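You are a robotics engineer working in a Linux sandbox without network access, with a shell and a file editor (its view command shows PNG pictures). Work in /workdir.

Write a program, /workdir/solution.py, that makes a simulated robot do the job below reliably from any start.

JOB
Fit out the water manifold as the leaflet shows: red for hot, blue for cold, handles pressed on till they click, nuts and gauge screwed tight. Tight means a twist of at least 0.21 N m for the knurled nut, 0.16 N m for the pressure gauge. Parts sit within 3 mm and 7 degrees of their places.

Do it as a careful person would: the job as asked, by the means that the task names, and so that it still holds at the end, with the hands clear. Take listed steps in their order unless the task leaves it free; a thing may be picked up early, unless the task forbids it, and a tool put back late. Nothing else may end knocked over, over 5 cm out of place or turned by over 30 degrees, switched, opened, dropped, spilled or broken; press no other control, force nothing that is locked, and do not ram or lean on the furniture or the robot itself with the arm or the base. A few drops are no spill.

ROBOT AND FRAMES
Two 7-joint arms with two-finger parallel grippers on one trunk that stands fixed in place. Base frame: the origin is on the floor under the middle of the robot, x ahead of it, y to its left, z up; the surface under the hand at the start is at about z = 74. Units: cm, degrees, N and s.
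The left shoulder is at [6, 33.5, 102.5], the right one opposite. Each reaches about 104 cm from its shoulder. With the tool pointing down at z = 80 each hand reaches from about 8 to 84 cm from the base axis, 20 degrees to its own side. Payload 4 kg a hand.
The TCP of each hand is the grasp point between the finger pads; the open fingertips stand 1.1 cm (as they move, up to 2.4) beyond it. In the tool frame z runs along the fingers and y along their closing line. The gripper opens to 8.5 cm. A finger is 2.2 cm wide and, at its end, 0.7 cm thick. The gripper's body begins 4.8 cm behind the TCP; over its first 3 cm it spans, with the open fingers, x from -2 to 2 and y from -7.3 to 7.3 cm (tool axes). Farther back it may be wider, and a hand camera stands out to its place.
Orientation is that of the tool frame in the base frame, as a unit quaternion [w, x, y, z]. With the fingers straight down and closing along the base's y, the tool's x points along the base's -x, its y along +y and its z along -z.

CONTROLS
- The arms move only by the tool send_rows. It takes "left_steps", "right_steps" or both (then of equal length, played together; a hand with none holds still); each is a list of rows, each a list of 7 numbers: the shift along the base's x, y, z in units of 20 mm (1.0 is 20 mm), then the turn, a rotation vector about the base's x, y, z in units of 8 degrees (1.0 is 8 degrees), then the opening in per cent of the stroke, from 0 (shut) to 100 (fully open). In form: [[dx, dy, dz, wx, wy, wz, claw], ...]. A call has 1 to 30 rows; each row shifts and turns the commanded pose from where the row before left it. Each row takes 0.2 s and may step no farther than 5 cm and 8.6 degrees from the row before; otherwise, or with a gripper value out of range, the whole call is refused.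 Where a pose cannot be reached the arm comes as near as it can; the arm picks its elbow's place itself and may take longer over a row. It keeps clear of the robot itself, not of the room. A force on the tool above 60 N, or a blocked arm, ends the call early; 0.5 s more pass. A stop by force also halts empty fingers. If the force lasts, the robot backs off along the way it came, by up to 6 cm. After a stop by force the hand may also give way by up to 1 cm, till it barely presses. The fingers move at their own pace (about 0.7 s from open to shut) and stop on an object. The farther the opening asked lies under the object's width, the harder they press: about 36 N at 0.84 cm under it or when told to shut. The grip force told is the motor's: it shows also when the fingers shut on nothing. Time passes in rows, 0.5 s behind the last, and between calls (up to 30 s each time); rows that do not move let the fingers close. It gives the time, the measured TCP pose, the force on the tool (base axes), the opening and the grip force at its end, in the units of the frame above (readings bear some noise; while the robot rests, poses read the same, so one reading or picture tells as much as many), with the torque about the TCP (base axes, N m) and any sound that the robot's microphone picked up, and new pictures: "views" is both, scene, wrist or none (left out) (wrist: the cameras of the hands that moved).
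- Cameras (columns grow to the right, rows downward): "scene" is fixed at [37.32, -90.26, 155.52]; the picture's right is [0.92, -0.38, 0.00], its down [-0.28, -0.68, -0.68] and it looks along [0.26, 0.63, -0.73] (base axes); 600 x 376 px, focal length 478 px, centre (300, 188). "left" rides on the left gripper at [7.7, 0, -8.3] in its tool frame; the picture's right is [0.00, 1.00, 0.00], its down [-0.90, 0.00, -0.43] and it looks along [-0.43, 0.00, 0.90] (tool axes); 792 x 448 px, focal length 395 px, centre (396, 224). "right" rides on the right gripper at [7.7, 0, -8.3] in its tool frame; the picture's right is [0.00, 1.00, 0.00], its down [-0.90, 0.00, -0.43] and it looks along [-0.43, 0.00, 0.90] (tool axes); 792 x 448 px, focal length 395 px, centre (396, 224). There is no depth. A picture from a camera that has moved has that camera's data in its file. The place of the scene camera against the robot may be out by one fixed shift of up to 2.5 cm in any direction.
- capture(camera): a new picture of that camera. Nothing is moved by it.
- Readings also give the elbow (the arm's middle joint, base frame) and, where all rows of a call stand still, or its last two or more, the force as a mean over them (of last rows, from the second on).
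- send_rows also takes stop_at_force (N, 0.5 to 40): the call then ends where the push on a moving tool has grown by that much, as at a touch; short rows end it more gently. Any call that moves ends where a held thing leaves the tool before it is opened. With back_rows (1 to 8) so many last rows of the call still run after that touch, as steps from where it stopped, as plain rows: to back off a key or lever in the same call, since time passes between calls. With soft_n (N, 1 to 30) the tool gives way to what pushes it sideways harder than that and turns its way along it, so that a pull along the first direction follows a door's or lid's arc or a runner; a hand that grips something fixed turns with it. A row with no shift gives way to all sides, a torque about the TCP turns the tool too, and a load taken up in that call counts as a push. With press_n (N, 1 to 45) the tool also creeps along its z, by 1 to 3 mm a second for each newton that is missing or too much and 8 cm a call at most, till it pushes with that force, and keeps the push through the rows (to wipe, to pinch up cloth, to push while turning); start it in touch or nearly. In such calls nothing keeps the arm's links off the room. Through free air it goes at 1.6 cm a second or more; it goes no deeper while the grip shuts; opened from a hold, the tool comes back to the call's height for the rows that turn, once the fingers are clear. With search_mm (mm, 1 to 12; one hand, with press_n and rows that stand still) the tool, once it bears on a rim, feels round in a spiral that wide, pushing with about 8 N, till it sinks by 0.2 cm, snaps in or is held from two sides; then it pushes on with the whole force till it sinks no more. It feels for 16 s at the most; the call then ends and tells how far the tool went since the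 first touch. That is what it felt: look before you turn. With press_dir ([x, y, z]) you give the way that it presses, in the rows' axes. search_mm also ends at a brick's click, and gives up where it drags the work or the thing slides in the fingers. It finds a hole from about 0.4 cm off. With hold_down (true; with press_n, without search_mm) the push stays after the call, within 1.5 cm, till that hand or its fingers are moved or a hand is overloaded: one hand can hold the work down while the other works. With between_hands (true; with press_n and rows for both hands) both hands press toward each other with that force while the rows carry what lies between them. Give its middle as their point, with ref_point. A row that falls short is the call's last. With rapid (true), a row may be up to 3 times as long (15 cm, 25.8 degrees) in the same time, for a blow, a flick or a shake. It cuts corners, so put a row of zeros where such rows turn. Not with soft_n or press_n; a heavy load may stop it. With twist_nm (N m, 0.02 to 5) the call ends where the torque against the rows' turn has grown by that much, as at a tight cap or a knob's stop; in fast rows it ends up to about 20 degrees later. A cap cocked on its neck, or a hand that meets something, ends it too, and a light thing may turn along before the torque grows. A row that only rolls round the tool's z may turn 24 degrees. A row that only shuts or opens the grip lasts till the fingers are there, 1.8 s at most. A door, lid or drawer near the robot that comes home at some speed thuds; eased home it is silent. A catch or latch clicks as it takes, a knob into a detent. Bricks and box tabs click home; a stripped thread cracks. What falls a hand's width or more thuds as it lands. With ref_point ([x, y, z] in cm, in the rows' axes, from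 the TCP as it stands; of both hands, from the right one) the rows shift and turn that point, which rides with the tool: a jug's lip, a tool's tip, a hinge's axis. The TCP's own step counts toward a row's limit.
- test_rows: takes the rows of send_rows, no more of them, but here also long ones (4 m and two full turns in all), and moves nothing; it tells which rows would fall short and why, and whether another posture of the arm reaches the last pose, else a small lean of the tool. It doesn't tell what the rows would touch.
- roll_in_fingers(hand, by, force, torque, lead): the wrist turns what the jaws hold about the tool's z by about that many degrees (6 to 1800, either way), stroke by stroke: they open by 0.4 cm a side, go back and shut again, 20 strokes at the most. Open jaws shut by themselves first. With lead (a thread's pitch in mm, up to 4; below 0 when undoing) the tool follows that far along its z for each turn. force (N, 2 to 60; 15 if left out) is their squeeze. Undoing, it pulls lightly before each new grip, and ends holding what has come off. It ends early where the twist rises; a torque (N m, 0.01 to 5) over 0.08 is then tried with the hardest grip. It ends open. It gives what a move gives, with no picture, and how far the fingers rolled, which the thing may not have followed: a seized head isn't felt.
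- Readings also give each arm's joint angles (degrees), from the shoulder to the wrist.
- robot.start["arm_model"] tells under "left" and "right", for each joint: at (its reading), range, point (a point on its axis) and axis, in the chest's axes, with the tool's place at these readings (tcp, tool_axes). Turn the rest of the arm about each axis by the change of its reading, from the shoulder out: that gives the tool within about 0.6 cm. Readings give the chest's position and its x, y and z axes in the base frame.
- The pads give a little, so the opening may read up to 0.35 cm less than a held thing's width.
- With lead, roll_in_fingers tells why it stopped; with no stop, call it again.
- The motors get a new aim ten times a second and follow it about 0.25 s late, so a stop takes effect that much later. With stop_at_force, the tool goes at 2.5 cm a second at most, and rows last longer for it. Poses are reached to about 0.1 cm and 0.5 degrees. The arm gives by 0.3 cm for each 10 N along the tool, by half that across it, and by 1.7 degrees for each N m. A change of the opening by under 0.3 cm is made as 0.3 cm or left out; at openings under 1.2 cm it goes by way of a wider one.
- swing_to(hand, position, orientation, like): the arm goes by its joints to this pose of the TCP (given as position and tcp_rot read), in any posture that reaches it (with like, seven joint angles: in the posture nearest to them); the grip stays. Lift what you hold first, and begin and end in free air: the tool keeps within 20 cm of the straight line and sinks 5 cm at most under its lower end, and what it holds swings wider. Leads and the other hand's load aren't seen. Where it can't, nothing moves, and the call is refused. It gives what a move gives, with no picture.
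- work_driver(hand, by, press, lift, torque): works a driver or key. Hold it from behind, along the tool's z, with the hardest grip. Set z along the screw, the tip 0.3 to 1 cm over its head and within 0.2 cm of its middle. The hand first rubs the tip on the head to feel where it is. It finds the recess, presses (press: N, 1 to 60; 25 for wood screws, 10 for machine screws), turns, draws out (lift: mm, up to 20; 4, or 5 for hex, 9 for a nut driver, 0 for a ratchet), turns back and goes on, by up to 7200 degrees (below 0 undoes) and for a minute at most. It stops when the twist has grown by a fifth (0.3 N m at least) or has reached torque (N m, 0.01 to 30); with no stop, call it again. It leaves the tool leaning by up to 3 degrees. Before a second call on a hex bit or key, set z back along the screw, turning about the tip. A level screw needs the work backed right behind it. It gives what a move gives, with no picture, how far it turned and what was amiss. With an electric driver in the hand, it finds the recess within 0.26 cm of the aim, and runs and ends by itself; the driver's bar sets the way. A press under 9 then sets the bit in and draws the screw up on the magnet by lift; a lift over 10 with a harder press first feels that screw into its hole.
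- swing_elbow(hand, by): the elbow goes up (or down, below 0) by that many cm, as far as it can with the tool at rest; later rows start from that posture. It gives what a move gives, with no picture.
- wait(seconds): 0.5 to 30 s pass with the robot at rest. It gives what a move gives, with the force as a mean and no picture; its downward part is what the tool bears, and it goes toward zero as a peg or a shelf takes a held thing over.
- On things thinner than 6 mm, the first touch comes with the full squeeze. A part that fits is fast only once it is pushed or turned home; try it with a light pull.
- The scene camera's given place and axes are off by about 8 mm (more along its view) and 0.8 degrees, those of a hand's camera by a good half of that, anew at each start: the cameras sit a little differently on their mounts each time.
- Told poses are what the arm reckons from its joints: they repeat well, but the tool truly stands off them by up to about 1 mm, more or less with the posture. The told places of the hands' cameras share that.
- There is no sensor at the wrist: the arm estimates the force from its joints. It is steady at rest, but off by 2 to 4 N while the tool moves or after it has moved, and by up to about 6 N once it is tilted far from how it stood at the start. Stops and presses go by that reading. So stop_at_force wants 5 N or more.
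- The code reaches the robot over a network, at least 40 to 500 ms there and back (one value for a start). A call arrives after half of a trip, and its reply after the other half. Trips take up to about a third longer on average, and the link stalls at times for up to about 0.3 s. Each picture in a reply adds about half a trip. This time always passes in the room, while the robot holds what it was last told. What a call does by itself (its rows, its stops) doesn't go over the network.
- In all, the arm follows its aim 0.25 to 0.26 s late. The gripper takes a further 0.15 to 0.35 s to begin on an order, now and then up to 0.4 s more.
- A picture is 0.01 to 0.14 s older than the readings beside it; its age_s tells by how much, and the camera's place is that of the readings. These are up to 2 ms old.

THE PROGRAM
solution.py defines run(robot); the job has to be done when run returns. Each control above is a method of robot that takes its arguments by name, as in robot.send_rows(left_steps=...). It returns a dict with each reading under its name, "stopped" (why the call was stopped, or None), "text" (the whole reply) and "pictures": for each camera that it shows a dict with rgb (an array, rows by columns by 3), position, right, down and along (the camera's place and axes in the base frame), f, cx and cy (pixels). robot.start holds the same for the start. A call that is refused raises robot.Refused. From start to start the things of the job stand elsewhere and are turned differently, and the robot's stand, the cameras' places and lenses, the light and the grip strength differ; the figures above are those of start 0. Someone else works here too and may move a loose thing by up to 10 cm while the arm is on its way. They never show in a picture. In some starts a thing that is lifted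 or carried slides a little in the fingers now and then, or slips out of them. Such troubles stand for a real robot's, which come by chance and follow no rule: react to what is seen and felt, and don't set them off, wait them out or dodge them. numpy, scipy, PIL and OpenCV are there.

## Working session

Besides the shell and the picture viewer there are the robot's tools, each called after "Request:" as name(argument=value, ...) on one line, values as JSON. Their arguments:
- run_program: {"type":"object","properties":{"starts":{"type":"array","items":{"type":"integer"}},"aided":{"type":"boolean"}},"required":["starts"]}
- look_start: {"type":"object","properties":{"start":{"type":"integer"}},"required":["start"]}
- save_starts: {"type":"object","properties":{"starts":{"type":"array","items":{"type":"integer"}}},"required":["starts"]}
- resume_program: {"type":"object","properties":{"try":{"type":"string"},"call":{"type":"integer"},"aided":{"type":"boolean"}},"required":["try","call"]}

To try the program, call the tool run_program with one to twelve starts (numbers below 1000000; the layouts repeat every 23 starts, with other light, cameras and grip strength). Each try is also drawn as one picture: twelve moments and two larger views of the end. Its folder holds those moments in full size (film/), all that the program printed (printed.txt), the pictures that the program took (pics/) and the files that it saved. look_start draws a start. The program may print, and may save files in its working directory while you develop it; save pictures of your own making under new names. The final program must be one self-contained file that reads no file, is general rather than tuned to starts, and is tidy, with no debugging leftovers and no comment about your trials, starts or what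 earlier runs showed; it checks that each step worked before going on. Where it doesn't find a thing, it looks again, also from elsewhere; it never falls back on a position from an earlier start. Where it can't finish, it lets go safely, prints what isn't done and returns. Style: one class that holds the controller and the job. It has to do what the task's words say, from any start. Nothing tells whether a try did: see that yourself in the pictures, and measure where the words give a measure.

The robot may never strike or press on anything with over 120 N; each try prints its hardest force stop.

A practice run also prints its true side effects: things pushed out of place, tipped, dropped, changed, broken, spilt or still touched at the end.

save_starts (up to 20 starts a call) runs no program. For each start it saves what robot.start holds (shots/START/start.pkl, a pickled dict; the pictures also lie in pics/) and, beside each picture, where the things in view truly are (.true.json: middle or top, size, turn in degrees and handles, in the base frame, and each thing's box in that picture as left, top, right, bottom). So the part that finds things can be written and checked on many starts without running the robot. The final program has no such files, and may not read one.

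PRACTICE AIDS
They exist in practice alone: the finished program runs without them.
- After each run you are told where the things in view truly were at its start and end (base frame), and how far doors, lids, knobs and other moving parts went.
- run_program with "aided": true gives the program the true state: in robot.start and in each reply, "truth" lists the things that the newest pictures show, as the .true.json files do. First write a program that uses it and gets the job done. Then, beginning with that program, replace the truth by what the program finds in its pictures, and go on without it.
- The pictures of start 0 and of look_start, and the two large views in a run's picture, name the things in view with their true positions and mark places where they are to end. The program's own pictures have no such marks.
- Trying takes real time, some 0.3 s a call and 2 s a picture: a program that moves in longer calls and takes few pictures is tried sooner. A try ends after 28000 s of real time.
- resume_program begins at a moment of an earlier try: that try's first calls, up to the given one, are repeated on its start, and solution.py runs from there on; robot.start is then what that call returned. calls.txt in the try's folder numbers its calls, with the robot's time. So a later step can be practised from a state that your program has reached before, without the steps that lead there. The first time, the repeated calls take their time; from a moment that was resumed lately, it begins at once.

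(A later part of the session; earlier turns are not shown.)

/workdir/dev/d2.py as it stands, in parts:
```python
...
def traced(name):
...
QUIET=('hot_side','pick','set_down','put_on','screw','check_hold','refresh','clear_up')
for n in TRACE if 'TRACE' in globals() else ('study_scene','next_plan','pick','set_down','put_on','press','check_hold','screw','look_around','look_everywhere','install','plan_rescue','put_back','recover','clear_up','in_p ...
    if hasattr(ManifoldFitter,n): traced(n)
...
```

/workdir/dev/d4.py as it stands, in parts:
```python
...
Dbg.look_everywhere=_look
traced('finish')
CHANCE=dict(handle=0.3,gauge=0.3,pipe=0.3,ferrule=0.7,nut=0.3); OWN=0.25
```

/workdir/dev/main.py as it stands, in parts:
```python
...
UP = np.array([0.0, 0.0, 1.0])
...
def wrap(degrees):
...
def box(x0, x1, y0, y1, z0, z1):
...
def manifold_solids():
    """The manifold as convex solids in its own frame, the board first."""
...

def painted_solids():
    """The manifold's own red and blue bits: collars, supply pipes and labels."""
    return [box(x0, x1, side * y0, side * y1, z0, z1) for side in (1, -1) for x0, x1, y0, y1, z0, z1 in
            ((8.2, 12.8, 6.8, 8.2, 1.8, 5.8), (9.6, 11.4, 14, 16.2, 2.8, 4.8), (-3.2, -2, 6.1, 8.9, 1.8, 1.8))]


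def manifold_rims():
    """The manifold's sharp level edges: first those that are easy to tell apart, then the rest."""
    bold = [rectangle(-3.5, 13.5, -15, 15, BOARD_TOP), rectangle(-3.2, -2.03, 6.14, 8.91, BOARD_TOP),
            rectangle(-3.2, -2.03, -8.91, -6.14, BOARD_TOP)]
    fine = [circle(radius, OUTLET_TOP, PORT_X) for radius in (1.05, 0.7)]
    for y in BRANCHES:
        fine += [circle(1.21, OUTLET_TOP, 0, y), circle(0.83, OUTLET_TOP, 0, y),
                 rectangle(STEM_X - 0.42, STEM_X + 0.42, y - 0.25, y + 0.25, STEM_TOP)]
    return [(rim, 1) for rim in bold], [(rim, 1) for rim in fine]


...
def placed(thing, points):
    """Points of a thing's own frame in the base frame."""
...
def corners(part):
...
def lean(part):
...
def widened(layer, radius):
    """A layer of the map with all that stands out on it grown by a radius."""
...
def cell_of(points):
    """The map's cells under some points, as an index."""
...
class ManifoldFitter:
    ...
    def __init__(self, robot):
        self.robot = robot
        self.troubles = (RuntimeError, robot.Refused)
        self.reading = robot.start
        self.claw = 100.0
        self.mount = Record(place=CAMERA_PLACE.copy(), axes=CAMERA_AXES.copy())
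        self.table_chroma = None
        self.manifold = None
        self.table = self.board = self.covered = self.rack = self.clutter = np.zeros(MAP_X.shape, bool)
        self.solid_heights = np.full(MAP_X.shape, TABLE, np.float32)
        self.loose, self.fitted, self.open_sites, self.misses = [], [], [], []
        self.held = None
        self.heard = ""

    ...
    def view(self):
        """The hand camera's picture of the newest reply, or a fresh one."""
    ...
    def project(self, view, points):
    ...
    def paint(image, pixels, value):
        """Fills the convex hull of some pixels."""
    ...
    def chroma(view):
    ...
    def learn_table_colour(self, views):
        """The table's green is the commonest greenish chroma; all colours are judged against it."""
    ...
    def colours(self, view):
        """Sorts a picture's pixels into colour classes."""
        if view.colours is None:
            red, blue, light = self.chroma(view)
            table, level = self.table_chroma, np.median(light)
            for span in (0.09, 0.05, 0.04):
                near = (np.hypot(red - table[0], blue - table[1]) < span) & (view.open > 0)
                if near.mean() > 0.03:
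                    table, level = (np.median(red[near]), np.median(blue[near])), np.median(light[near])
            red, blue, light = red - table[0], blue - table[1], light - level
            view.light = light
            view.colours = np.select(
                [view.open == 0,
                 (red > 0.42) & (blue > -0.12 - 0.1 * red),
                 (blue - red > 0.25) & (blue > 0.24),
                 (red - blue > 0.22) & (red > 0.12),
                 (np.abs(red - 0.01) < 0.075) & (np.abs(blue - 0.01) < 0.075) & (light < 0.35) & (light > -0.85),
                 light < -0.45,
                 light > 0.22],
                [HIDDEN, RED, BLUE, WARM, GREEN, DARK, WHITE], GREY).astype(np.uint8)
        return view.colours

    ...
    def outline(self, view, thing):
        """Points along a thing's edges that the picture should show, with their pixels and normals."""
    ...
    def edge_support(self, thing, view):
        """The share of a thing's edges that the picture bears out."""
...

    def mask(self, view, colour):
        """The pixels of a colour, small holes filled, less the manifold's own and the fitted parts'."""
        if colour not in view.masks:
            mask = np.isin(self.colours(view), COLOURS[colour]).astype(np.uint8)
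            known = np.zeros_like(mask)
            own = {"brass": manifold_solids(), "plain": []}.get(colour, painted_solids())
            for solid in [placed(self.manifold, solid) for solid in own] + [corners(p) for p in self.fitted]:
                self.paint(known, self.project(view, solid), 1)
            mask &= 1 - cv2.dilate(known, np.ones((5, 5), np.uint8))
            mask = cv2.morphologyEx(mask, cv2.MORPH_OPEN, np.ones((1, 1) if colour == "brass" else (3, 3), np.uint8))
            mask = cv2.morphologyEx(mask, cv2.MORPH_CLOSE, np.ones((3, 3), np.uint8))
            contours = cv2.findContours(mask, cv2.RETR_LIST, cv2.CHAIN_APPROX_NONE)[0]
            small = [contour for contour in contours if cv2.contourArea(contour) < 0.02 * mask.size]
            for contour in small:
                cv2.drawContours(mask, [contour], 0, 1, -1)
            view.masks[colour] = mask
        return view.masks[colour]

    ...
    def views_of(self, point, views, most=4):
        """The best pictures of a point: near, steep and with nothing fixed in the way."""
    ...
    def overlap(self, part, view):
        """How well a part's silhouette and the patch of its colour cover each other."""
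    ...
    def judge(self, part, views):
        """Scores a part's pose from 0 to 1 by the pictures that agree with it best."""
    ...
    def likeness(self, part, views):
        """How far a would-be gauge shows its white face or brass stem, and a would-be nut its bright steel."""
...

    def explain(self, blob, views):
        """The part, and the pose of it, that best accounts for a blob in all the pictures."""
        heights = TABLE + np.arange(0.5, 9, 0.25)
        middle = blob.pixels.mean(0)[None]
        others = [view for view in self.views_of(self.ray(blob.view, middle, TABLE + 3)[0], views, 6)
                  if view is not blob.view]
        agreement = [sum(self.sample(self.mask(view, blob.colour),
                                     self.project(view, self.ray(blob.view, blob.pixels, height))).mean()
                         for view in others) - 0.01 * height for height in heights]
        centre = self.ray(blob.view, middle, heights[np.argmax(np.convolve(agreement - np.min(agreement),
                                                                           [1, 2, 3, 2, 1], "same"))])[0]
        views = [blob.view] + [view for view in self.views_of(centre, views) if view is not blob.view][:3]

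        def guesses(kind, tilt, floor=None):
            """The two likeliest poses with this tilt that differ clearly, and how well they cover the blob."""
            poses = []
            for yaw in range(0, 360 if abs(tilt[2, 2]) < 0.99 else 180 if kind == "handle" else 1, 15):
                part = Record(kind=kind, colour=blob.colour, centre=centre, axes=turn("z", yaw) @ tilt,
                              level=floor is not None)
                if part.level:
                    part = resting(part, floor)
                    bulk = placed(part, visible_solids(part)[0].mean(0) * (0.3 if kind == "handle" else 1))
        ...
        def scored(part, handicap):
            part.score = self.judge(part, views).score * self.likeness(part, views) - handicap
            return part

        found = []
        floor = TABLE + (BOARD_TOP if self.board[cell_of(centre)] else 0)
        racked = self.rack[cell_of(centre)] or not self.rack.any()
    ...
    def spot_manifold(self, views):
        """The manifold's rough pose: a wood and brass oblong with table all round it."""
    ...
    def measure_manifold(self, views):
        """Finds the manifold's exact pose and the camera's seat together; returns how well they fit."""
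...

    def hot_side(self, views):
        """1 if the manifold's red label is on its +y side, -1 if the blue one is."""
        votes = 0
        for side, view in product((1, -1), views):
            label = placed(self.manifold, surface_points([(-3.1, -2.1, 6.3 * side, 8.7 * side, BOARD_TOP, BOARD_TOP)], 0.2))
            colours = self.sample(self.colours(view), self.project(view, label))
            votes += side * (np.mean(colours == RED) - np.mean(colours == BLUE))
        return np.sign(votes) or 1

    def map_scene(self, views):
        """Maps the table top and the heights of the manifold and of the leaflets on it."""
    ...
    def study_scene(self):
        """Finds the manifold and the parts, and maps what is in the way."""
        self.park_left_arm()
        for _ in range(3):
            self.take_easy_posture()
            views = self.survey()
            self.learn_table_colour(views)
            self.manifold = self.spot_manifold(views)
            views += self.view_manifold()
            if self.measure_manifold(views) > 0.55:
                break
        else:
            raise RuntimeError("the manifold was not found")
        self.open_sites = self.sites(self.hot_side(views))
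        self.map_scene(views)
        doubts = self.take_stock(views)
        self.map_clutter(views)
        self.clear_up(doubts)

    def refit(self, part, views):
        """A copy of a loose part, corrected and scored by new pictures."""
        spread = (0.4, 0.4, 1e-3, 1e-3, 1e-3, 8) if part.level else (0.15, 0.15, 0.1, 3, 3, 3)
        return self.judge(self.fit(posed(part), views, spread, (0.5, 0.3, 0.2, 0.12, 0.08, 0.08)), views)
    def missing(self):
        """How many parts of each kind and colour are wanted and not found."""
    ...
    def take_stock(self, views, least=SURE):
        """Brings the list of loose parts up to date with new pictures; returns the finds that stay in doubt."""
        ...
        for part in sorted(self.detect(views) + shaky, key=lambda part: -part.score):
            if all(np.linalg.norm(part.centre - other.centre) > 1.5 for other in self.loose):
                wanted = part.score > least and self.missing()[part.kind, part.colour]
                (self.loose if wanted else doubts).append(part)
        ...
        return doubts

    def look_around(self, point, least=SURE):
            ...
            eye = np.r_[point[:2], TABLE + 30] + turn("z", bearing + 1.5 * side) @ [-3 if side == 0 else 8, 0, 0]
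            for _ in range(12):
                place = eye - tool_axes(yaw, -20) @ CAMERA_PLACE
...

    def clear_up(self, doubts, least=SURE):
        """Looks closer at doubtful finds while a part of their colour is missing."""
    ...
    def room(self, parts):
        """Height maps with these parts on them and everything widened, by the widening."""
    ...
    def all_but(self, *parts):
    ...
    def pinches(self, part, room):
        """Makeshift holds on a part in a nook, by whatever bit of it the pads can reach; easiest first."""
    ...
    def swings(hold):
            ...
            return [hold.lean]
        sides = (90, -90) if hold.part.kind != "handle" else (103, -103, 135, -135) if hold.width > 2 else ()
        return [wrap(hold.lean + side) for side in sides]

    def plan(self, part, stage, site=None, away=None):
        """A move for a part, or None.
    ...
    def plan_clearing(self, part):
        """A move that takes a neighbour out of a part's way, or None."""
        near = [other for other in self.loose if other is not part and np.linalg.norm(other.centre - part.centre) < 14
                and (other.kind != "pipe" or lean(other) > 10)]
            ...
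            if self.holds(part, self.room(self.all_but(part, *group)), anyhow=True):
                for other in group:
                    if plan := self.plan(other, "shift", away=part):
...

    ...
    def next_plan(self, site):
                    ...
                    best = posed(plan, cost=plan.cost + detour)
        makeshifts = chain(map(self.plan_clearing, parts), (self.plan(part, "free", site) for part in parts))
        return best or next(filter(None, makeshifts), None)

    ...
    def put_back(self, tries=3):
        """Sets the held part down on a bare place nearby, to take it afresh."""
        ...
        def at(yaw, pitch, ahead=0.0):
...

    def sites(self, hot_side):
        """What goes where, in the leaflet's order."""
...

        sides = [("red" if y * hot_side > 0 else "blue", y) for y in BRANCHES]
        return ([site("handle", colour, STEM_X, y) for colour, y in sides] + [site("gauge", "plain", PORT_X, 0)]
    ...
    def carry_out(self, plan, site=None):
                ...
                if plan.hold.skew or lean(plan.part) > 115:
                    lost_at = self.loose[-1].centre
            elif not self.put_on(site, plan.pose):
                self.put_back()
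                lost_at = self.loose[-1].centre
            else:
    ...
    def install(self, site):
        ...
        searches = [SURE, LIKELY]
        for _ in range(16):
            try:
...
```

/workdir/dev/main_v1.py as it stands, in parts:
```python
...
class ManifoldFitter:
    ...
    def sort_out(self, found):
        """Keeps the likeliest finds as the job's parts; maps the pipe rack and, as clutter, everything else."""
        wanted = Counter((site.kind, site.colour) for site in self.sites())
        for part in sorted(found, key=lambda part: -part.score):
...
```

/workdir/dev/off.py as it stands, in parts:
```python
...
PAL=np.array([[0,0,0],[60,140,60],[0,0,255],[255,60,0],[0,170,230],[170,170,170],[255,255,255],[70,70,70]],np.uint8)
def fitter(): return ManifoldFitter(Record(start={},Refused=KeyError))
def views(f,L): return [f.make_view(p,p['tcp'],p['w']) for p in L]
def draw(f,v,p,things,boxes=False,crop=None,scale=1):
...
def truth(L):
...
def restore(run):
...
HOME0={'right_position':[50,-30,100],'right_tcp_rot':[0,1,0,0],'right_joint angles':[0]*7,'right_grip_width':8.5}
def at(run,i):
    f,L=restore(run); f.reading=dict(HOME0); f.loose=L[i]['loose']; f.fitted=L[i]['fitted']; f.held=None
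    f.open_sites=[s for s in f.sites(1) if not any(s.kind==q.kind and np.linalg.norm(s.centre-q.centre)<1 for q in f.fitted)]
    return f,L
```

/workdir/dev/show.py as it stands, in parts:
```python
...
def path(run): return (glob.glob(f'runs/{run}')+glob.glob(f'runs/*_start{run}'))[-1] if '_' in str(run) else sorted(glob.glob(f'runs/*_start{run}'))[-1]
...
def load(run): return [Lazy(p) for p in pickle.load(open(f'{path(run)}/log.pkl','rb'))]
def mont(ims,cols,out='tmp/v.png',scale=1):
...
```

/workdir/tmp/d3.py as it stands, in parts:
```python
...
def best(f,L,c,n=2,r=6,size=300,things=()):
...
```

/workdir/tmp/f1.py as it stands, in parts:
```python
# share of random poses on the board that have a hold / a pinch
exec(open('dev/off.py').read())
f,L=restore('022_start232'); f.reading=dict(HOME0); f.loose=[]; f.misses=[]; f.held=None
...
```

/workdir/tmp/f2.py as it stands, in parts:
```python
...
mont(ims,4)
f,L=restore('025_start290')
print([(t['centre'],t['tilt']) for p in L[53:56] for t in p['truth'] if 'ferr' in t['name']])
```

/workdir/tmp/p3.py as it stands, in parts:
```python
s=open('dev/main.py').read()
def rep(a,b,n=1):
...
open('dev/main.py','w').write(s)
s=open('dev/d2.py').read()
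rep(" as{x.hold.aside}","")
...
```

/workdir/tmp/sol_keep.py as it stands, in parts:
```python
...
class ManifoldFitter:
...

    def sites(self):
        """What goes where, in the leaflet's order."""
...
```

View /workdir/tmp/v.png

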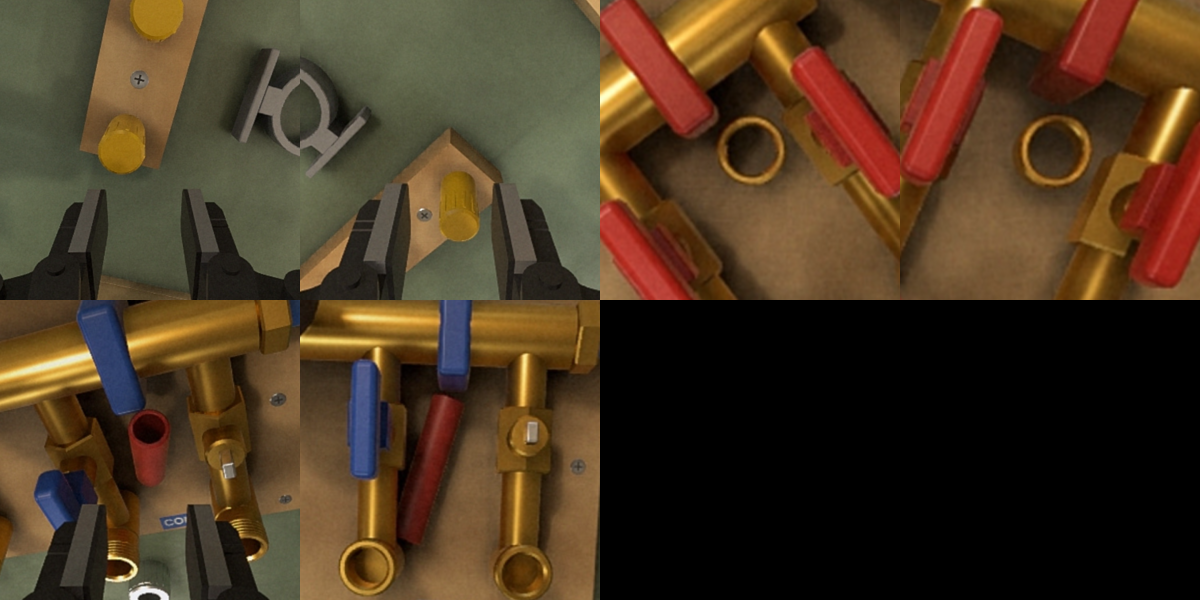

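```bash
cd /workdir; cat > tmp/f3.py <<'E'
exec(open('tmp/d3.py').read().split("if __name__")[0])
f,L=restore('025_start292'); ims=[]
loc=lambda p:((np.array(p)-f.manifold.centre)@f.manifold.axes).round(1)
for i in (41,59,71,72,82,150,200,212):
    print(i,[(q.colour,loc(q.centre),round(lean(q)),round(q.score,2),q.level) for q in L[i]['loose'] if q.kind=='handle'],[(loc(t['centre']),t['tilt']) for t in L[i-1]['truth'] if 'blue valve' in t['name'] and t['centre'][2]<81])
c=[np.array(t['centre']) for p in L[38:41] for t in p['truth'] if 'blue valve' in t['name'] and t['centre'][2]<81][0]
mont(best(f,L[38:71],c,n=4,r=6,size=300),4)
E
python tmp/f3.py | sed 's/array//g'; sed -n 213,278p runs/025_start292/notes.txt | grep "next_plan" | cut -c1-150 | sed 's/next_plan (handle\[[^]]*\] l0) =>//' | awk 'NR%3==1'
```

```text
41 [] [(([-1.3,  7.4,  3. ]), 180)]
59 [] [(([-1.3,  7.4,  3. ]), 180)]
71 [('blue', ([-0.8,  7.4,  3.7]), 78, 0.53, False)] [(([-1.3,  7.4,  3. ]), 180)]
72 [('blue', ([-0.8,  7.4,  3.7]), 78, 0.53, False)] [(([-1.3,  7.4,  3. ]), 180)]
82 [('blue', ([-0.8,  7.4,  3.7]), 78, 0.53, False)] [(([-1.3,  7.4,  3. ]), 180)]
150 [('blue', ([-11.8,   9.1,   1.3]), 179, 0.77, True)] []
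200 [('blue', ([-11.7,   6. ,   1.3]), 135, 0.78, True)] [(([-11.7,   5.8,   0.8]), 103)]
212 [('blue', ([-11.7,   6.5,   1.3]), 135, 0.76, True)] [(([-11.8,   6.5,   0.8]), 103)]
[742 t1956 v149]  <lay handle[ 55.98 -15.93  77.05] l180 s0.66 hold[187.   0.] sk0 -> [ 43.4 -14.5  76.5
[790 t2062 v161]  <stand handle[ 45.81 -13.58  75.26] l135 s0.89 hold[280.   0.] sk0 -> [ 45.8 -14.3  76
[843 t2166 v173]  <stand handle[ 45.78 -17.33  75.24] l135 s0.89 hold[260.   0.] sk0 -> [ 45.8 -18.   76
[893 t2266 v185]  <stand handle[ 45.81 -16.86  75.27] l135 s0.88 hold[260.   0.] sk0 -> [ 45.8 -17.5  76
[938 t2360 v197]  <stand handle[ 45.69 -16.36  75.3 ] l135 s0.88 hold[260.   0.] sk0 -> [ 45.8 -17.1  76
[989 t2463 v209]  <stand handle[ 45.68 -20.17  75.31] l135 s0.87 hold[260.   0.] sk0 -> [ 45.8 -16.5  76
```

View /workdir/tmp/v.png

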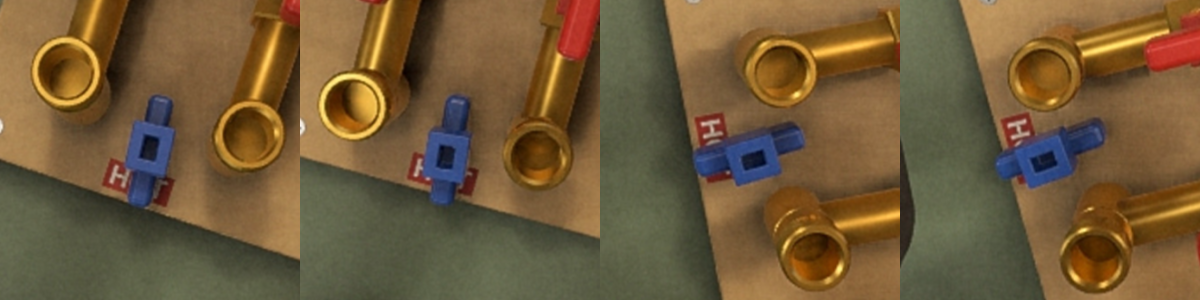

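```bash
cd /workdir; cat > tmp/f4.py <<'E'
exec(open('dev/off.py').read())
ims=[]
for run,i,c in (('025_start292',144,[64.4,-16.8,76.3]),('025_start290',54,[63.8,-23.4,76.3]),('022_start231',9,None),('022_start240',9,None),('022_start235',9,None),('022_start239',9,None)):
    f,L=restore(run); v=views(f,[L[i]])[0]; r,b,l=f.chroma(v); r=r-f.table_chroma[0]; b=b-f.table_chroma[1]
    c=np.array(c) if c else placed(f.manifold,np.array([1.,0,2]))
    px=f.project(v,c); cr=lambda im:cv2.resize(cv2.getRectSubPix(im,(240,240),tuple(px.tolist())),(200,200))
    ims+=[cr(L[i]['rgb'][:,:,::-1].copy()),cr(cv2.applyColorMap(np.clip(-b*255,0,255).astype(np.uint8),cv2.COLORMAP_JET)),cr(((b<-0.45)*255).astype(np.uint8)[...,None].repeat(3,2))]
mont(ims,6)
E
python tmp/f4.py
```

```text
(no output)
```

View /workdir/tmp/v.png

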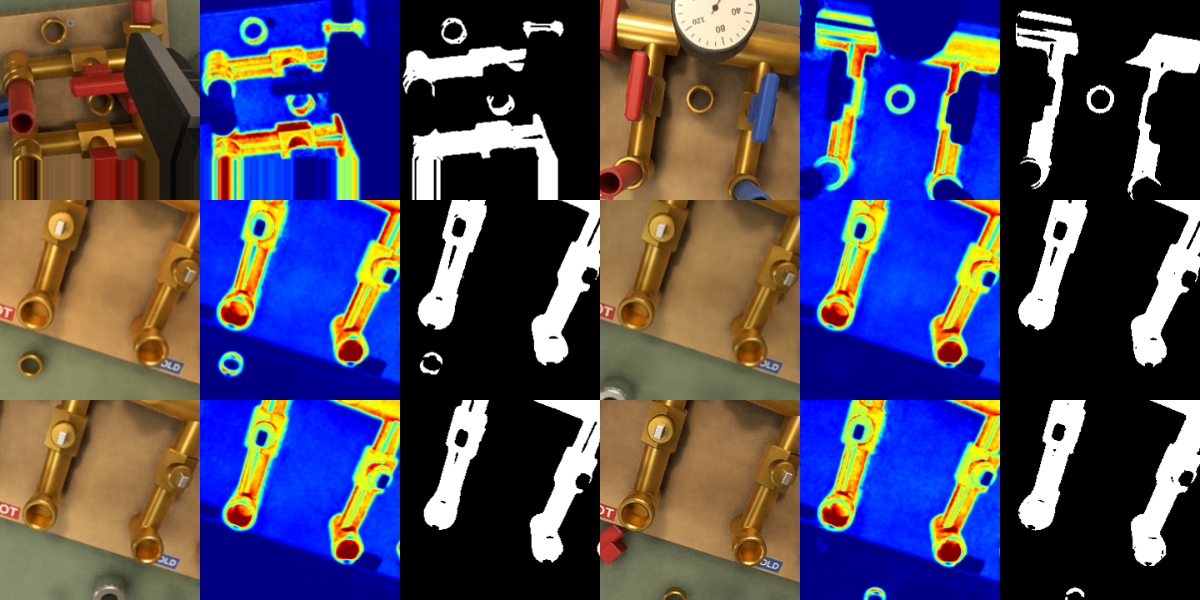

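```bash
cd /workdir; cat > tmp/lib.py <<'E'
class Patch:
    def __init__(p,f='dev/main.py'): p.f=f; p.s=open(f).read()
    def rep(p,a,b,n=1):
        assert p.s.count(a)==n,(p.s.count(a),a)
        p.s=p.s.replace(a,b)
    def cut(p,a,b,new=''): p.rep(p.s[p.s.index(a):p.s.index(b,p.s.index(a))],new)
    def save(p): open(p.f,'w').write(p.s)
E
cat > tmp/p4.py <<'E'
import sys; sys.path.insert(0,'tmp'); from lib import *
P=Patch(); rep,cut=P.rep,P.cut
cut('def painted_solids','def manifold_rims','''def painted_solids(side):
    """The manifold's own red or blue bits on one side: collar, supply pipe and label."""
    return [box(x0, x1, side * y0, side * y1, z0, z1) for x0, x1, y0, y1, z0, z1 in
            ((8.2, 12.8, 6.8, 8.2, 1.8, 5.8), (9.6, 11.4, 14, 16.2, 2.8, 4.8), (-3.2, -2, 6.1, 8.9, 1.8, 1.8))]


''')
rep('''            view.light = light
''','''            view.light, view.golden = light, blue < -0.32
''')
cut('''            known = np.zeros_like(mask)
            own =''','''            mask = cv2.morphologyEx(mask, cv2.MORPH_OPEN''','''            board, *brass = manifold_solids()
            own = {"brass": brass, "red": painted_solids(self.hot_side), "blue": painted_solids(-self.hot_side)}
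            mask[self.silhouette(view, [placed(self.manifold, solid) for solid in own.get(colour, [])]
                                 + [corners(part) for part in self.fitted])] = 0
            if colour == "brass":
                mask[self.silhouette(view, [placed(self.manifold, board)]) & ~view.golden] = 0
''')
rep('''    def mask(self, view, colour):''','''    def silhouette(self, view, solids):
        """The pixels on and just round some convex solids."""
        image = np.zeros_like(view.open)
        for solid in solids:
            self.paint(image, self.project(view, solid), 1)
        return cv2.dilate(image, np.ones((5, 5), np.uint8)) > 0

    def mask(self, view, colour):''')
rep('def hot_side(self, views):','def read_labels(self, views):')
rep('''        self.open_sites = self.sites(self.hot_side(views))
''','''        self.hot_side = self.read_labels(views)
        self.open_sites = self.sites()
''')
rep('def sites(self, hot_side):','def sites(self):')
rep('y * hot_side > 0','y * self.hot_side > 0')
rep('''        self.manifold = None
        self.table = self.board = self.covered = self.rack = self.clutter = np''','''        self.manifold, self.hot_side = None, 1
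        self.table = self.board = self.covered = self.rack = self.clutter = self.strangers = np''')
rep('''        self.clear_up(doubts)

    def refit''','''        self.clear_up(doubts)
        if not self.missing():
            self.strangers = widened(self.clutter, 0.5)

    def refit''')
rep('''            if all(np.linalg.norm(part.centre - other.centre) > 1.5 for other in self.loose):
                wanted''','''            apart = all(np.linalg.norm(part.centre - other.centre) > 1.5 for other in self.loose)
            if apart and not self.strangers[cell_of(part.centre)]:
                wanted''')
rep('''        makeshifts = chain(map(self.plan_clearing, parts), (self.plan(part, "free", site) for part in parts))
''','''        nested = [part for part in parts if widened(self.board, 2.0)[cell_of(part.centre)]]
        makeshifts = chain((self.plan(part, "free", site) for part in nested), map(self.plan_clearing, parts))
''')
cut('''        near = [other for other in self.loose if other is not part and np.linalg.norm(other.centre - part.centre) < 14''','''                for other in group:''',
'''        def best_cost(*gone):
            holds = self.holds(part, self.room(self.all_but(part, *gone)), anyhow=True)
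            return holds[0].cost if holds else np.inf

        near = [other for other in self.loose if other is not part and np.linalg.norm(other.centre - part.centre) < 12
                and (other.kind != "pipe" or lean(other) > 10)]
        near.sort(key=lambda other: np.linalg.norm(other.centre - part.centre))
        now = best_cost()
        for group in [[other] for other in near] + [near]:
            if best_cost(*group) < now - 0.5:
''')
rep('''        sides = (90, -90) if hold.part.kind != "handle" else (103, -103, 135, -135) if hold.width > 2 else ()
        return [wrap(hold.lean + side) for side in sides]''','''        sides = (90, -90) if hold.part.kind != "handle" else (103, -103, 135, -135) if hold.width > 2 else ()
        return [wrap(hold.lean + side) for side in sides if abs(side) < lean(hold.part) - 10]''')
rep('''                    lost_at = self.loose[-1].centre
            elif not''','''                    lost_at = self.loose.pop().centre
            elif not''')
rep('''                self.put_back()
                lost_at = self.loose[-1].centre''','''                self.put_back()
                lost_at = self.loose.pop().centre''')
rep('for _ in range(16):','for _ in range(12):')
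P.save()
P=Patch('dev/d2.py'); P.rep("'let_down','hot_side'","'let_down','finish'"); P.save()
P=Patch('dev/d4.py'); P.rep("traced('finish')\n",""); P.save()
P=Patch('dev/off.py'); P.rep("f.sites(1)","f.sites()"); P.save()
E
python tmp/p4.py; grep -l "sites(1)\|sites(f.hot\|\.aside" tmp/*.py | xargs sed -i 's/sites(1)/sites()/; s/sites(f.hot_side([A-Za-z]*))/sites()/; s/[a-z.]*\.aside/0/g'
cat > tmp/f5.py <<'E'
exec(open('dev/off.py').read())
loc=lambda p:((np.array(p)-f.manifold.centre)@f.manifold.axes).round(1)
for run,i in (('025_start292',38),('025_start292',135),('025_start292',142),('025_start290',53)):
    f,L=at(run,i); t=time.time(); D=f.take_stock(views(f,L[i:i+3]))
    print(run,i,round(time.time()-t),[(q.kind,loc(q.centre),round(lean(q)),round(q.score,2)) for q in f.loose if f.board[cell_of(q.centre)]],'doubts',[(q.kind,loc(q.centre),round(q.score,2)) for q in D if f.board[cell_of(q.centre)]])
    for q in f.loose:
        if f.board[cell_of(q.centre)]: room=f.room(f.all_but(q)); print('    ',q.kind,len(f.holds(q,room,True)),len(f.pinches(q,room)))
E
python tmp/f5.py | sed 's/array//g'; cat tmp/a2.py | head -30
```

```text
025_start292 38 1 [('handle', ([-1.4,  7.4,  3.1]), 180, 0.77)] doubts []
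     handle 3 482
025_start292 135 1 [('handle', ([-1.5,  7.6,  3.1]), 180, 0.83), ('ferrule', ([6.9, 6.7, 2.3]), 0, 0.74), ('pipe', ([ 4.6, -6.4,  2.6]), 90, 0.66)] doubts []
     handle 1 268
     ferrule 0 0
     pipe 0 0
025_start292 142 1 [('handle', ([-1.5,  7.6,  3.1]), 180, 0.74), ('ferrule', ([ 3.4, 13.3,  2.3]), 0, 0.75), ('ferrule', ([6.9, 6.6, 2.3]), 0, 0.73)] doubts [(None, ([ 3. , -5.2,  4.8]), 0.0)]
     handle 1 262
     ferrule 17 134
     ferrule 0 0
025_start290 53 0 [('ferrule', ([6.4, 0.1, 2.3]), 0, 0.8)] doubts []
     ferrule 0 0
exec(open('dev/off.py').read())
from multiprocessing import Pool
def job(r):
    import io,contextlib
    o=io.StringIO()
    with contextlib.redirect_stdout(o):
        L=load(r)[:12]; f=fitter(); f.reading=dict(HOME0)
        V=views(f,L); f.learn_table_colour(V[:8]); f.manifold=f.spot_manifold(V[:8]); sup=f.measure_manifold(V); t=time.time()
        f.open_sites=f.sites(); f.map_scene(V); doubts=f.take_stock(V); f.map_clutter(V)
        print(r[4:],len(f.loose),round(time.time()-t),'s','doubts',[f'{p.kind}{p.score:.2f}' for p in doubts[:2]],'min %.2f'%min(p.score for p in f.loose),[f'{p.centre[:2].round()} l{lean(p):.0f} {p.score:.2f}' for p in f.loose if p.kind=='gauge'])
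        T=truth(L); used=set()
        for p in f.loose:
            t=nearest(T,p)
            if (t is None and p.kind!='gauge') or t and np.linalg.norm(p.centre-t['centre'])>0.35: print('   ',p.kind,p.colour,p.centre.round(1),round(lean(p)),round(p.score,2),'' if t is None else p.centre-t['centre'])
            if t: used.add(id(t))
        for t in T:
            if id(t) not in used and any(k in t['name'] for k in('handle','nut','gauge','ferrule',' pipe')): print('    MISSED',t['name'],t['centre'])
        pickle.dump({k:v for k,v in vars(f).items() if k!='robot'},open(f'tmp/state_{r}.pkl','wb'))
    return o.getvalue()
if __name__=='__main__':
    cv2.setNumThreads(1)
    rs=[d[5:] for a in sys.argv[1:] for d in sorted(glob.glob(f'runs/{a}'),key=lambda d:int(d.split('start')[1]))]
    with Pool(2) as P:
        for s in P.imap(job,rs): print(s,end='')
```

```bash
cd /workdir; sed -i 's/f.open_sites=f.sites();/f.hot_side=f.read_labels(V); f.open_sites=f.sites();/' tmp/a2.py; timeout 570 python tmp/a2.py '013_*' '016_*' '018_*' 2>&1 | cut -c1-150
```

```text
start1 17 6 s doubts ['ferrule0.58', 'nut0.42'] min 0.67 ['[78.  5.] l0 0.81']
start0 17 9 s doubts ['ferrule0.67', 'pipe0.61'] min 0.77 ['[70. -9.] l0 0.83']
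start2 17 7 s doubts ['gauge0.53', 'nut0.53'] min 0.80 ['[ 52. -10.] l0 0.85']
start3 17 6 s doubts ['gauge0.45', 'nut0.36'] min 0.80 ['[78. 14.] l0 0.87']
start4 17 7 s doubts ['nut0.47', 'nut0.46'] min 0.79 ['[ 76. -11.] l0 0.85']
start5 17 6 s doubts ['handle0.61', 'gauge0.38'] min 0.80 ['[68.  9.] l0 0.92']
start6 17 6 s doubts ['nut0.69', 'nut0.43'] min 0.77 ['[76. 14.] l0 0.86']
start7 17 6 s doubts ['ferrule0.52', 'nut0.43'] min 0.81 ['[60.  4.] l0 0.88']
start8 17 7 s doubts ['nut0.43', 'ferrule0.40'] min 0.72 ['[91. -1.] l90 0.80']
start9 17 7 s doubts ['handle0.58', 'gauge0.40'] min 0.77 ['[57. -4.] l0 0.86']
start10 17 6 s doubts ['pipe0.62', 'handle0.37'] min 0.77 ['[46.  4.] l0 0.93']
start11 17 7 s doubts ['nut0.59', 'nut0.49'] min 0.82 ['[ 52. -10.] l0 0.91']
start14 17 6 s doubts ['gauge0.56', 'ferrule0.56'] min 0.78 ['[ 76. -11.] l90 0.82']
start12 17 8 s doubts ['ferrule0.52', 'gauge0.50'] min 0.80 ['[ 74. -14.] l0 0.82']
start13 17 6 s doubts ['nut0.38', 'nut0.38'] min 0.78 ['[ 76. -14.] l0 0.82']
start15 17 6 s doubts ['nut0.46', 'nut0.40'] min 0.80 ['[ 73. -13.] l0 0.80']
start16 17 11 s doubts ['handle0.59', 'gauge0.57'] min 0.75 ['[ 72. -24.] l0 0.75']
start17 17 6 s doubts ['nut0.78', 'nut0.38'] min 0.75 ['[84. 10.] l0 0.75']
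start18 17 5 s doubts ['ferrule0.47', 'nut0.41'] min 0.78 ['[55. 18.] l0 0.78']
    pipe red [50.6 13.3 78.1] 0 0.82 [ 0.15 -0.37 -0.  ]
start19 17 7 s doubts ['gauge0.41', 'gauge0.39'] min 0.80 ['[85.  2.] l0 0.88']
start20 17 8 s doubts ['nut0.52', 'gauge0.43'] min 0.78 ['[82.  5.] l0 0.84']
start21 16 7 s doubts ['ferrule0.72', 'ferrule0.50'] min 0.77 []
start22 17 6 s doubts ['nut0.40', 'nut0.39'] min 0.74 ['[44. -0.] l0 0.95']
```

```bash
cd /workdir; timeout 570 python tmp/t6.py 2>&1 | tail -30 | cut -c1-160
```

```text
multiprocessing.pool.RemoteTraceback: 
"""
Traceback (most recent call last):
  File "/workdir/tmp/t6.py", line 27, in job
    def job(r): return r.split('start')[1]+': '+dry(state(r))
                                                ~~~^^^^^^^^^^
  File "/workdir/tmp/t6.py", line 19, in dry
    if apply(f,p,site,out):
       ~~~~~^^^^^^^^^^^^^^
  File "/workdir/tmp/t6.py", line 4, in apply
    out.append(f"{p.part.kind[0]}{p.stage[:2]}"+(f"{p.hold.pose[2]:.0f}/{p.pose[2]:.0f}" if p.hold.pose[2] or abs(p.pose[2])>1 else '')+('k' if p.hold.skew else
                                                                                                                                                                
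AttributeError: 'types.SimpleNamespace' object has no attribute 'squeeze'
"""

The above exception was the direct cause of the following exception:

Traceback (most recent call last):
  File "/workdir/tmp/t6.py", line 31, in <module>
    for s in P.imap(job,[r for r in RUNS if len(sys.argv)<2 or r.split('start')[1] in sys.argv[1:]]): print(s,flush=True)
             ~~~~~~^^^^^^^^^^^^^^^^^^^^^^^^^^^^^^^^^^^^^^^^^^^^^^^^^^^^^^^^^^^^^^^^^^^^^^^^^^^^^^^^^
AttributeError: 'types.SimpleNamespace' object has no attribute 'squeeze'
```

```bash
cd /workdir; cat > tmp/f6.py <<'E'
exec(open('tmp/d3.py').read().split("if __name__")[0])
ims=[]
for r in ('018_start17','016_start6','016_start0','018_start21','016_start11','016_start10'):
    L=load(r)[:12]; f=fitter(); f.reading=dict(HOME0)
    V=views(f,L); f.learn_table_colour(V[:8]); f.manifold=f.spot_manifold(V[:8]); f.measure_manifold(V)
    f.hot_side=f.read_labels(V); f.open_sites=f.sites(); f.map_scene(V); d=f.take_stock(V)[0]
    print(r,d.kind,d.colour,d.centre,round(lean(d)),round(d.score,2),[round(q.score,2) for q in f.loose if q.kind==d.kind],[t['name'] for t in truth(L) if np.linalg.norm(t['centre']-d.centre)<4])
    ims+=best(f,L,d.centre,n=2,r=5,size=200,things=[d])
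mont(ims,6)
E
python tmp/f6.py; sed -i "s/p\.hold\.squeeze[.a-z]*/p.hold.cost/g" tmp/t6.py; sed -n 4p tmp/t6.py
```

```text
018_start17 nut plain [ 63.98 -28.07  77.  ] 180 0.78 [0.86, 0.85, 0.81, 0.79] []
016_start6 nut plain [ 63.93 -28.1   77.  ] 0 0.69 [0.89, 0.88, 0.86, 0.86] []
016_start0 ferrule brass [ 25.09 -33.39  75.09] 90 0.67 [0.8, 0.79, 0.79, 0.77] []
018_start21 ferrule brass [73.66 20.22 74.5 ] 0 0.72 [0.83, 0.83, 0.79, 0.77] []
016_start11 nut plain [81.33 27.65 75.58] 90 0.59 [0.94, 0.91, 0.91, 0.85] []
016_start10 pipe blue [54.2  30.35 78.1 ] 0 0.62 [0.92, 0.86, 0.8, 0.78] []
    out.append(f"{p.part.kind[0]}{p.stage[:2]}"+(f"{p.hold.pose[2]:.0f}/{p.pose[2]:.0f}" if p.hold.pose[2] or abs(p.pose[2])>1 else '')+('k' if p.hold.skew else '')+('a' if 0 else '')+['','!','!!'][SQUEEZES.index(p.hold.cost)])
```

View /workdir/tmp/v.png

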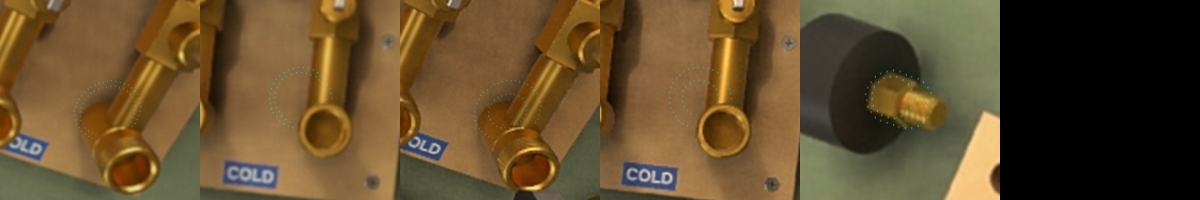

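```bash
cd /workdir; cat > tmp/f7.py <<'E'
exec(open('tmp/d3.py').read().split("if __name__")[0])
ims=[]
for r in ('018_start17','016_start6'):
    L=load(r)[:12]; f=fitter(); f.reading=dict(HOME0)
    V=views(f,L); f.learn_table_colour(V[:8]); f.manifold=f.spot_manifold(V[:8]); f.measure_manifold(V)
    f.hot_side=f.read_labels(V); f.open_sites=f.sites(); f.map_scene(V); d=f.take_stock(V)[0]
    print([(i,len(f.outline(v,d)[0]),round(float(f.edge_support(d,v)),2),round(float(f.overlap(d,v)),2),any(v is u for u in f.views_of(d.centre,V))) for i,v in enumerate(V)])
    for i in np.argsort([-f.overlap(d,v) for v in V])[:2]:
        ims.append(draw(f,V[i],L[i],[d],crop=(d.centre,6,200),scale=2)); ims.append(draw(f,V[i],dict(rgb=PAL[f.colours(V[i])][:,:,::-1]),[d],crop=(d.centre,6,200),scale=2))
mont(ims,4)
E
python tmp/f7.py; sed -i "s/+\['','!','!!'\]\[SQUEEZES.index(p.hold.cost)\]/+'!'*(p.hold.opening-p.hold.width<1)+'!'*(p.hold.opening-p.hold.width<.7)/" tmp/t6.py
```

```text
[(0, 13, 0.92, 0.71, False), (1, 38, 0.14, 0.0, False), (2, 0, 0.0, 0.0, False), (3, 36, 0.25, 0.0, False), (4, 0, 0.0, 0.0, False), (5, 55, 0.19, 0.0, False), (6, 51, 0.12, 0.0, False), (7, 16, 0.11, 0.0, False), (8, 58, 0.29, 0.0, True), (9, 67, 0.27, 0.0, True), (10, 85, 0.17, 0.0, True), (11, 78, 0.12, 0.0, True)]
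[(0, 11, 0.73, 0.67, False), (1, 32, 0.29, 0.0, False), (2, 0, 0.0, 0.0, False), (3, 40, 0.2, 0.0, False), (4, 0, 0.0, 0.0, False), (5, 47, 0.4, 0.0, True), (6, 42, 0.12, 0.0, True), (7, 15, 0.1, 0.0, False), (8, 53, 0.38, 0.0, True), (9, 60, 0.24, 0.0, True), (10, 59, 0.1, 0.0, False), (11, 65, 0.15, 0.0, False)]
```

View /workdir/tmp/v.png

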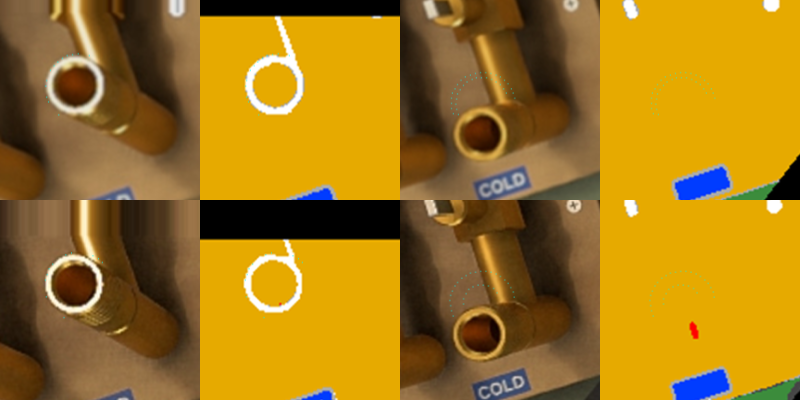

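```bash
cd /workdir; cat > tmp/p5.py <<'E'
import sys; sys.path.insert(0,'tmp'); from lib import *
P=Patch(); rep,cut=P.rep,P.cut
rep('def explain(self, blob, views):','def explain(self, blob, pictures):')
rep('TABLE + 3)[0], views, 6)','TABLE + 3)[0], pictures, 6)')
rep('''        views = [blob.view] + [view for view in self.views_of(centre, views) if view is not blob.view][:3]

''','''
        def witnesses(point):
            return [blob.view] + [view for view in self.views_of(point, pictures) if view is not blob.view][:3]

''')
rep('''            part.score = self.judge(part, views).score * self.likeness(part, views) - handicap
            return part

        found = []
''','''            seen = witnesses(part.centre + 0.5 * UP)
            part.score = self.judge(part, seen).score * self.likeness(part, seen) - handicap
            return part

        found, views = [], witnesses(centre)
''')
P.save()
E
python tmp/p5.py; timeout 570 python tmp/a2.py '013_*' '016_*' '018_*' 2>&1 | cut -c1-150 | awk '{print $1,$2,$6,$7,$9}' | tr '\n' '|'; python tmp/f5.py | sed 's/array//g' | grep -v "^  "
```

```text
start1 17 ['ferrule0.58', 'nut0.42'] 0.67|start0 17 ['ferrule0.67', 'pipe0.61'] 0.77|start2 17 ['gauge0.53', 'nut0.53'] 0.82|start3 17 ['gauge0.45', 'gauge0.43'] 0.80|start4 17 ['nut0.47', 'nut0.46'] 0.82|start5 17 ['handle0.61', 'gauge0.40'] 0.83|start6 17 ['nut0.43', 'nut0.43'] 0.77|start7 17 ['ferrule0.52', 'nut0.43'] 0.81|start8 17 ['nut0.43', 'ferrule0.40'] 0.72|start9 17 ['handle0.58', 'gauge0.40'] 0.77|start10 17 ['pipe0.62', 'nut0.33'] 0.77|start11 17 ['nut0.59', 'nut0.49'] 0.84|start14 17 ['gauge0.56', 'ferrule0.56'] 0.79|start12 17 ['ferrule0.52', 'gauge0.50'] 0.81|start13 17 ['nut0.38', 'nut0.38'] 0.78|start15 17 ['nut0.46', 'nut0.37'] 0.80|start16 17 ['gauge0.57',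 'pipe0.46'] 0.75|start17 17 ['nut0.52', 'nut0.38'] 0.75|start18 17 ['ferrule0.47', 'nut0.41'] 0.78|pipe red 0 0.82 0.15|start19 17 ['gauge0.41', 'nut0.40'] 0.78|start20 17 ['nut0.52', 'gauge0.40'] 0.78|start21 16 ['ferrule0.72', 'ferrule0.50'] 0.78|start22 17 ['nut0.39', 'nut0.37'] 0.74|025_start292 38 1 [('handle', ([-1.4,  7.4,  3.1]), 180, 0.77)] doubts []
025_start292 135 1 [('handle', ([-1.5,  7.6,  3.1]), 180, 0.83), ('ferrule', ([6.9, 6.7, 2.3]), 0, 0.74), ('pipe', ([ 4.6, -6.4,  2.6]), 90, 0.66)] doubts []
025_start292 142 1 [('handle', ([-1.5,  7.6,  3.1]), 180, 0.74), ('ferrule', ([ 3.4, 13.3,  2.3]), 0, 0.75), ('ferrule', ([6.9, 6.6, 2.3]), 0, 0.73)] doubts [(None, ([ 3. , -5.2,  4.8]), 0.0)]
025_start290 53 0 [('ferrule', ([6.4, 0.1, 2.3]), 0, 0.8)] doubts []
```

```bash
cd /workdir; timeout 570 python tmp/t6.py 2>&1 | tail -30 | cut -c1-190
```

```text
multiprocessing.pool.RemoteTraceback: 
"""
Traceback (most recent call last):
  File "/workdir/tmp/t6.py", line 27, in job
    def job(r): return r.split('start')[1]+': '+dry(state(r))
                                                ~~~^^^^^^^^^^
  File "/workdir/tmp/t6.py", line 19, in dry
    if apply(f,p,site,out):
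       ~~~~~^^^^^^^^^^^^^^
  File "/workdir/tmp/t6.py", line 4, in apply
    out.append(f"{p.part.kind[0]}{p.stage[:2]}"+(f"{p.hold.pose[2]:.0f}/{p.pose[2]:.0f}" if p.hold.pose[2] or abs(p.pose[2])>1 else '')+('k' if p.hold.skew else '')+('a' if 0 else '')+'!'*(p
                                                                                                                                                                                        ~~~^^~
TypeError: can't multiply sequence by non-int of type 'numpy.bool'
"""

The above exception was the direct cause of the following exception:

Traceback (most recent call last):
  File "/workdir/tmp/t6.py", line 31, in <module>
    for s in P.imap(job,[r for r in RUNS if len(sys.argv)<2 or r.split('start')[1] in sys.argv[1:]]): print(s,flush=True)
             ~~~~~~^^^^^^^^^^^^^^^^^^^^^^^^^^^^^^^^^^^^^^^^^^^^^^^^^^^^^^^^^^^^^^^^^^^^^^^^^^^^^^^^^
TypeError: can't multiply sequence by non-int of type 'numpy.bool'
```

```bash
cd /workdir; sed -i "s/'!'\*(p/'!'*int(p/g" tmp/t6.py; timeout 570 python tmp/t6.py 2>&1 | tail -30 | sed 's/ [hgpfn]fi\b//g; s/[hgpfn]fi-\?[0-9]*\/-\?[0-9]* //g' | cut -c1-170; cat dev/main.py dev/d2.py > solution.py; python -c "import solution"
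```

```text
0: 23 9s hla-32/-32k
1: 25 13s hst45/-58!!
2: 24 11s 
3: 24 10s 
4: 24 10s 
5: 23 8s 
6: 22 8s hst45/-58!!
7: 25 13s 
8: 24 8s hst45/-58! gla-50/-50 [-3,9;-3,229]
9: 25 15s hla8/8!
10: 24 11s-8/-8!
11: 25 15s hla-8/-8! hla!
12: 23 10s hla!
13: 25 13s hst-54/49!! nla-24/-24!!
14: 25 12s hst45/-58! hla-24/-24k gla-12/-12 gst-39/51
15: 23 10s 
16: 26 15s gsh
17: 23 9s hst-54/49! hst45/-58!
18: 24 10s hla-32/-32! hla-4/-4!!
19: 23 10s hst45/-58!
20: 24 11s hla8/8!-8/-8!
21: 22 8s NOPLANgauge[]
22: 25 12s hla-54/-54k hst45/-58! [-15,14;0,155]
```

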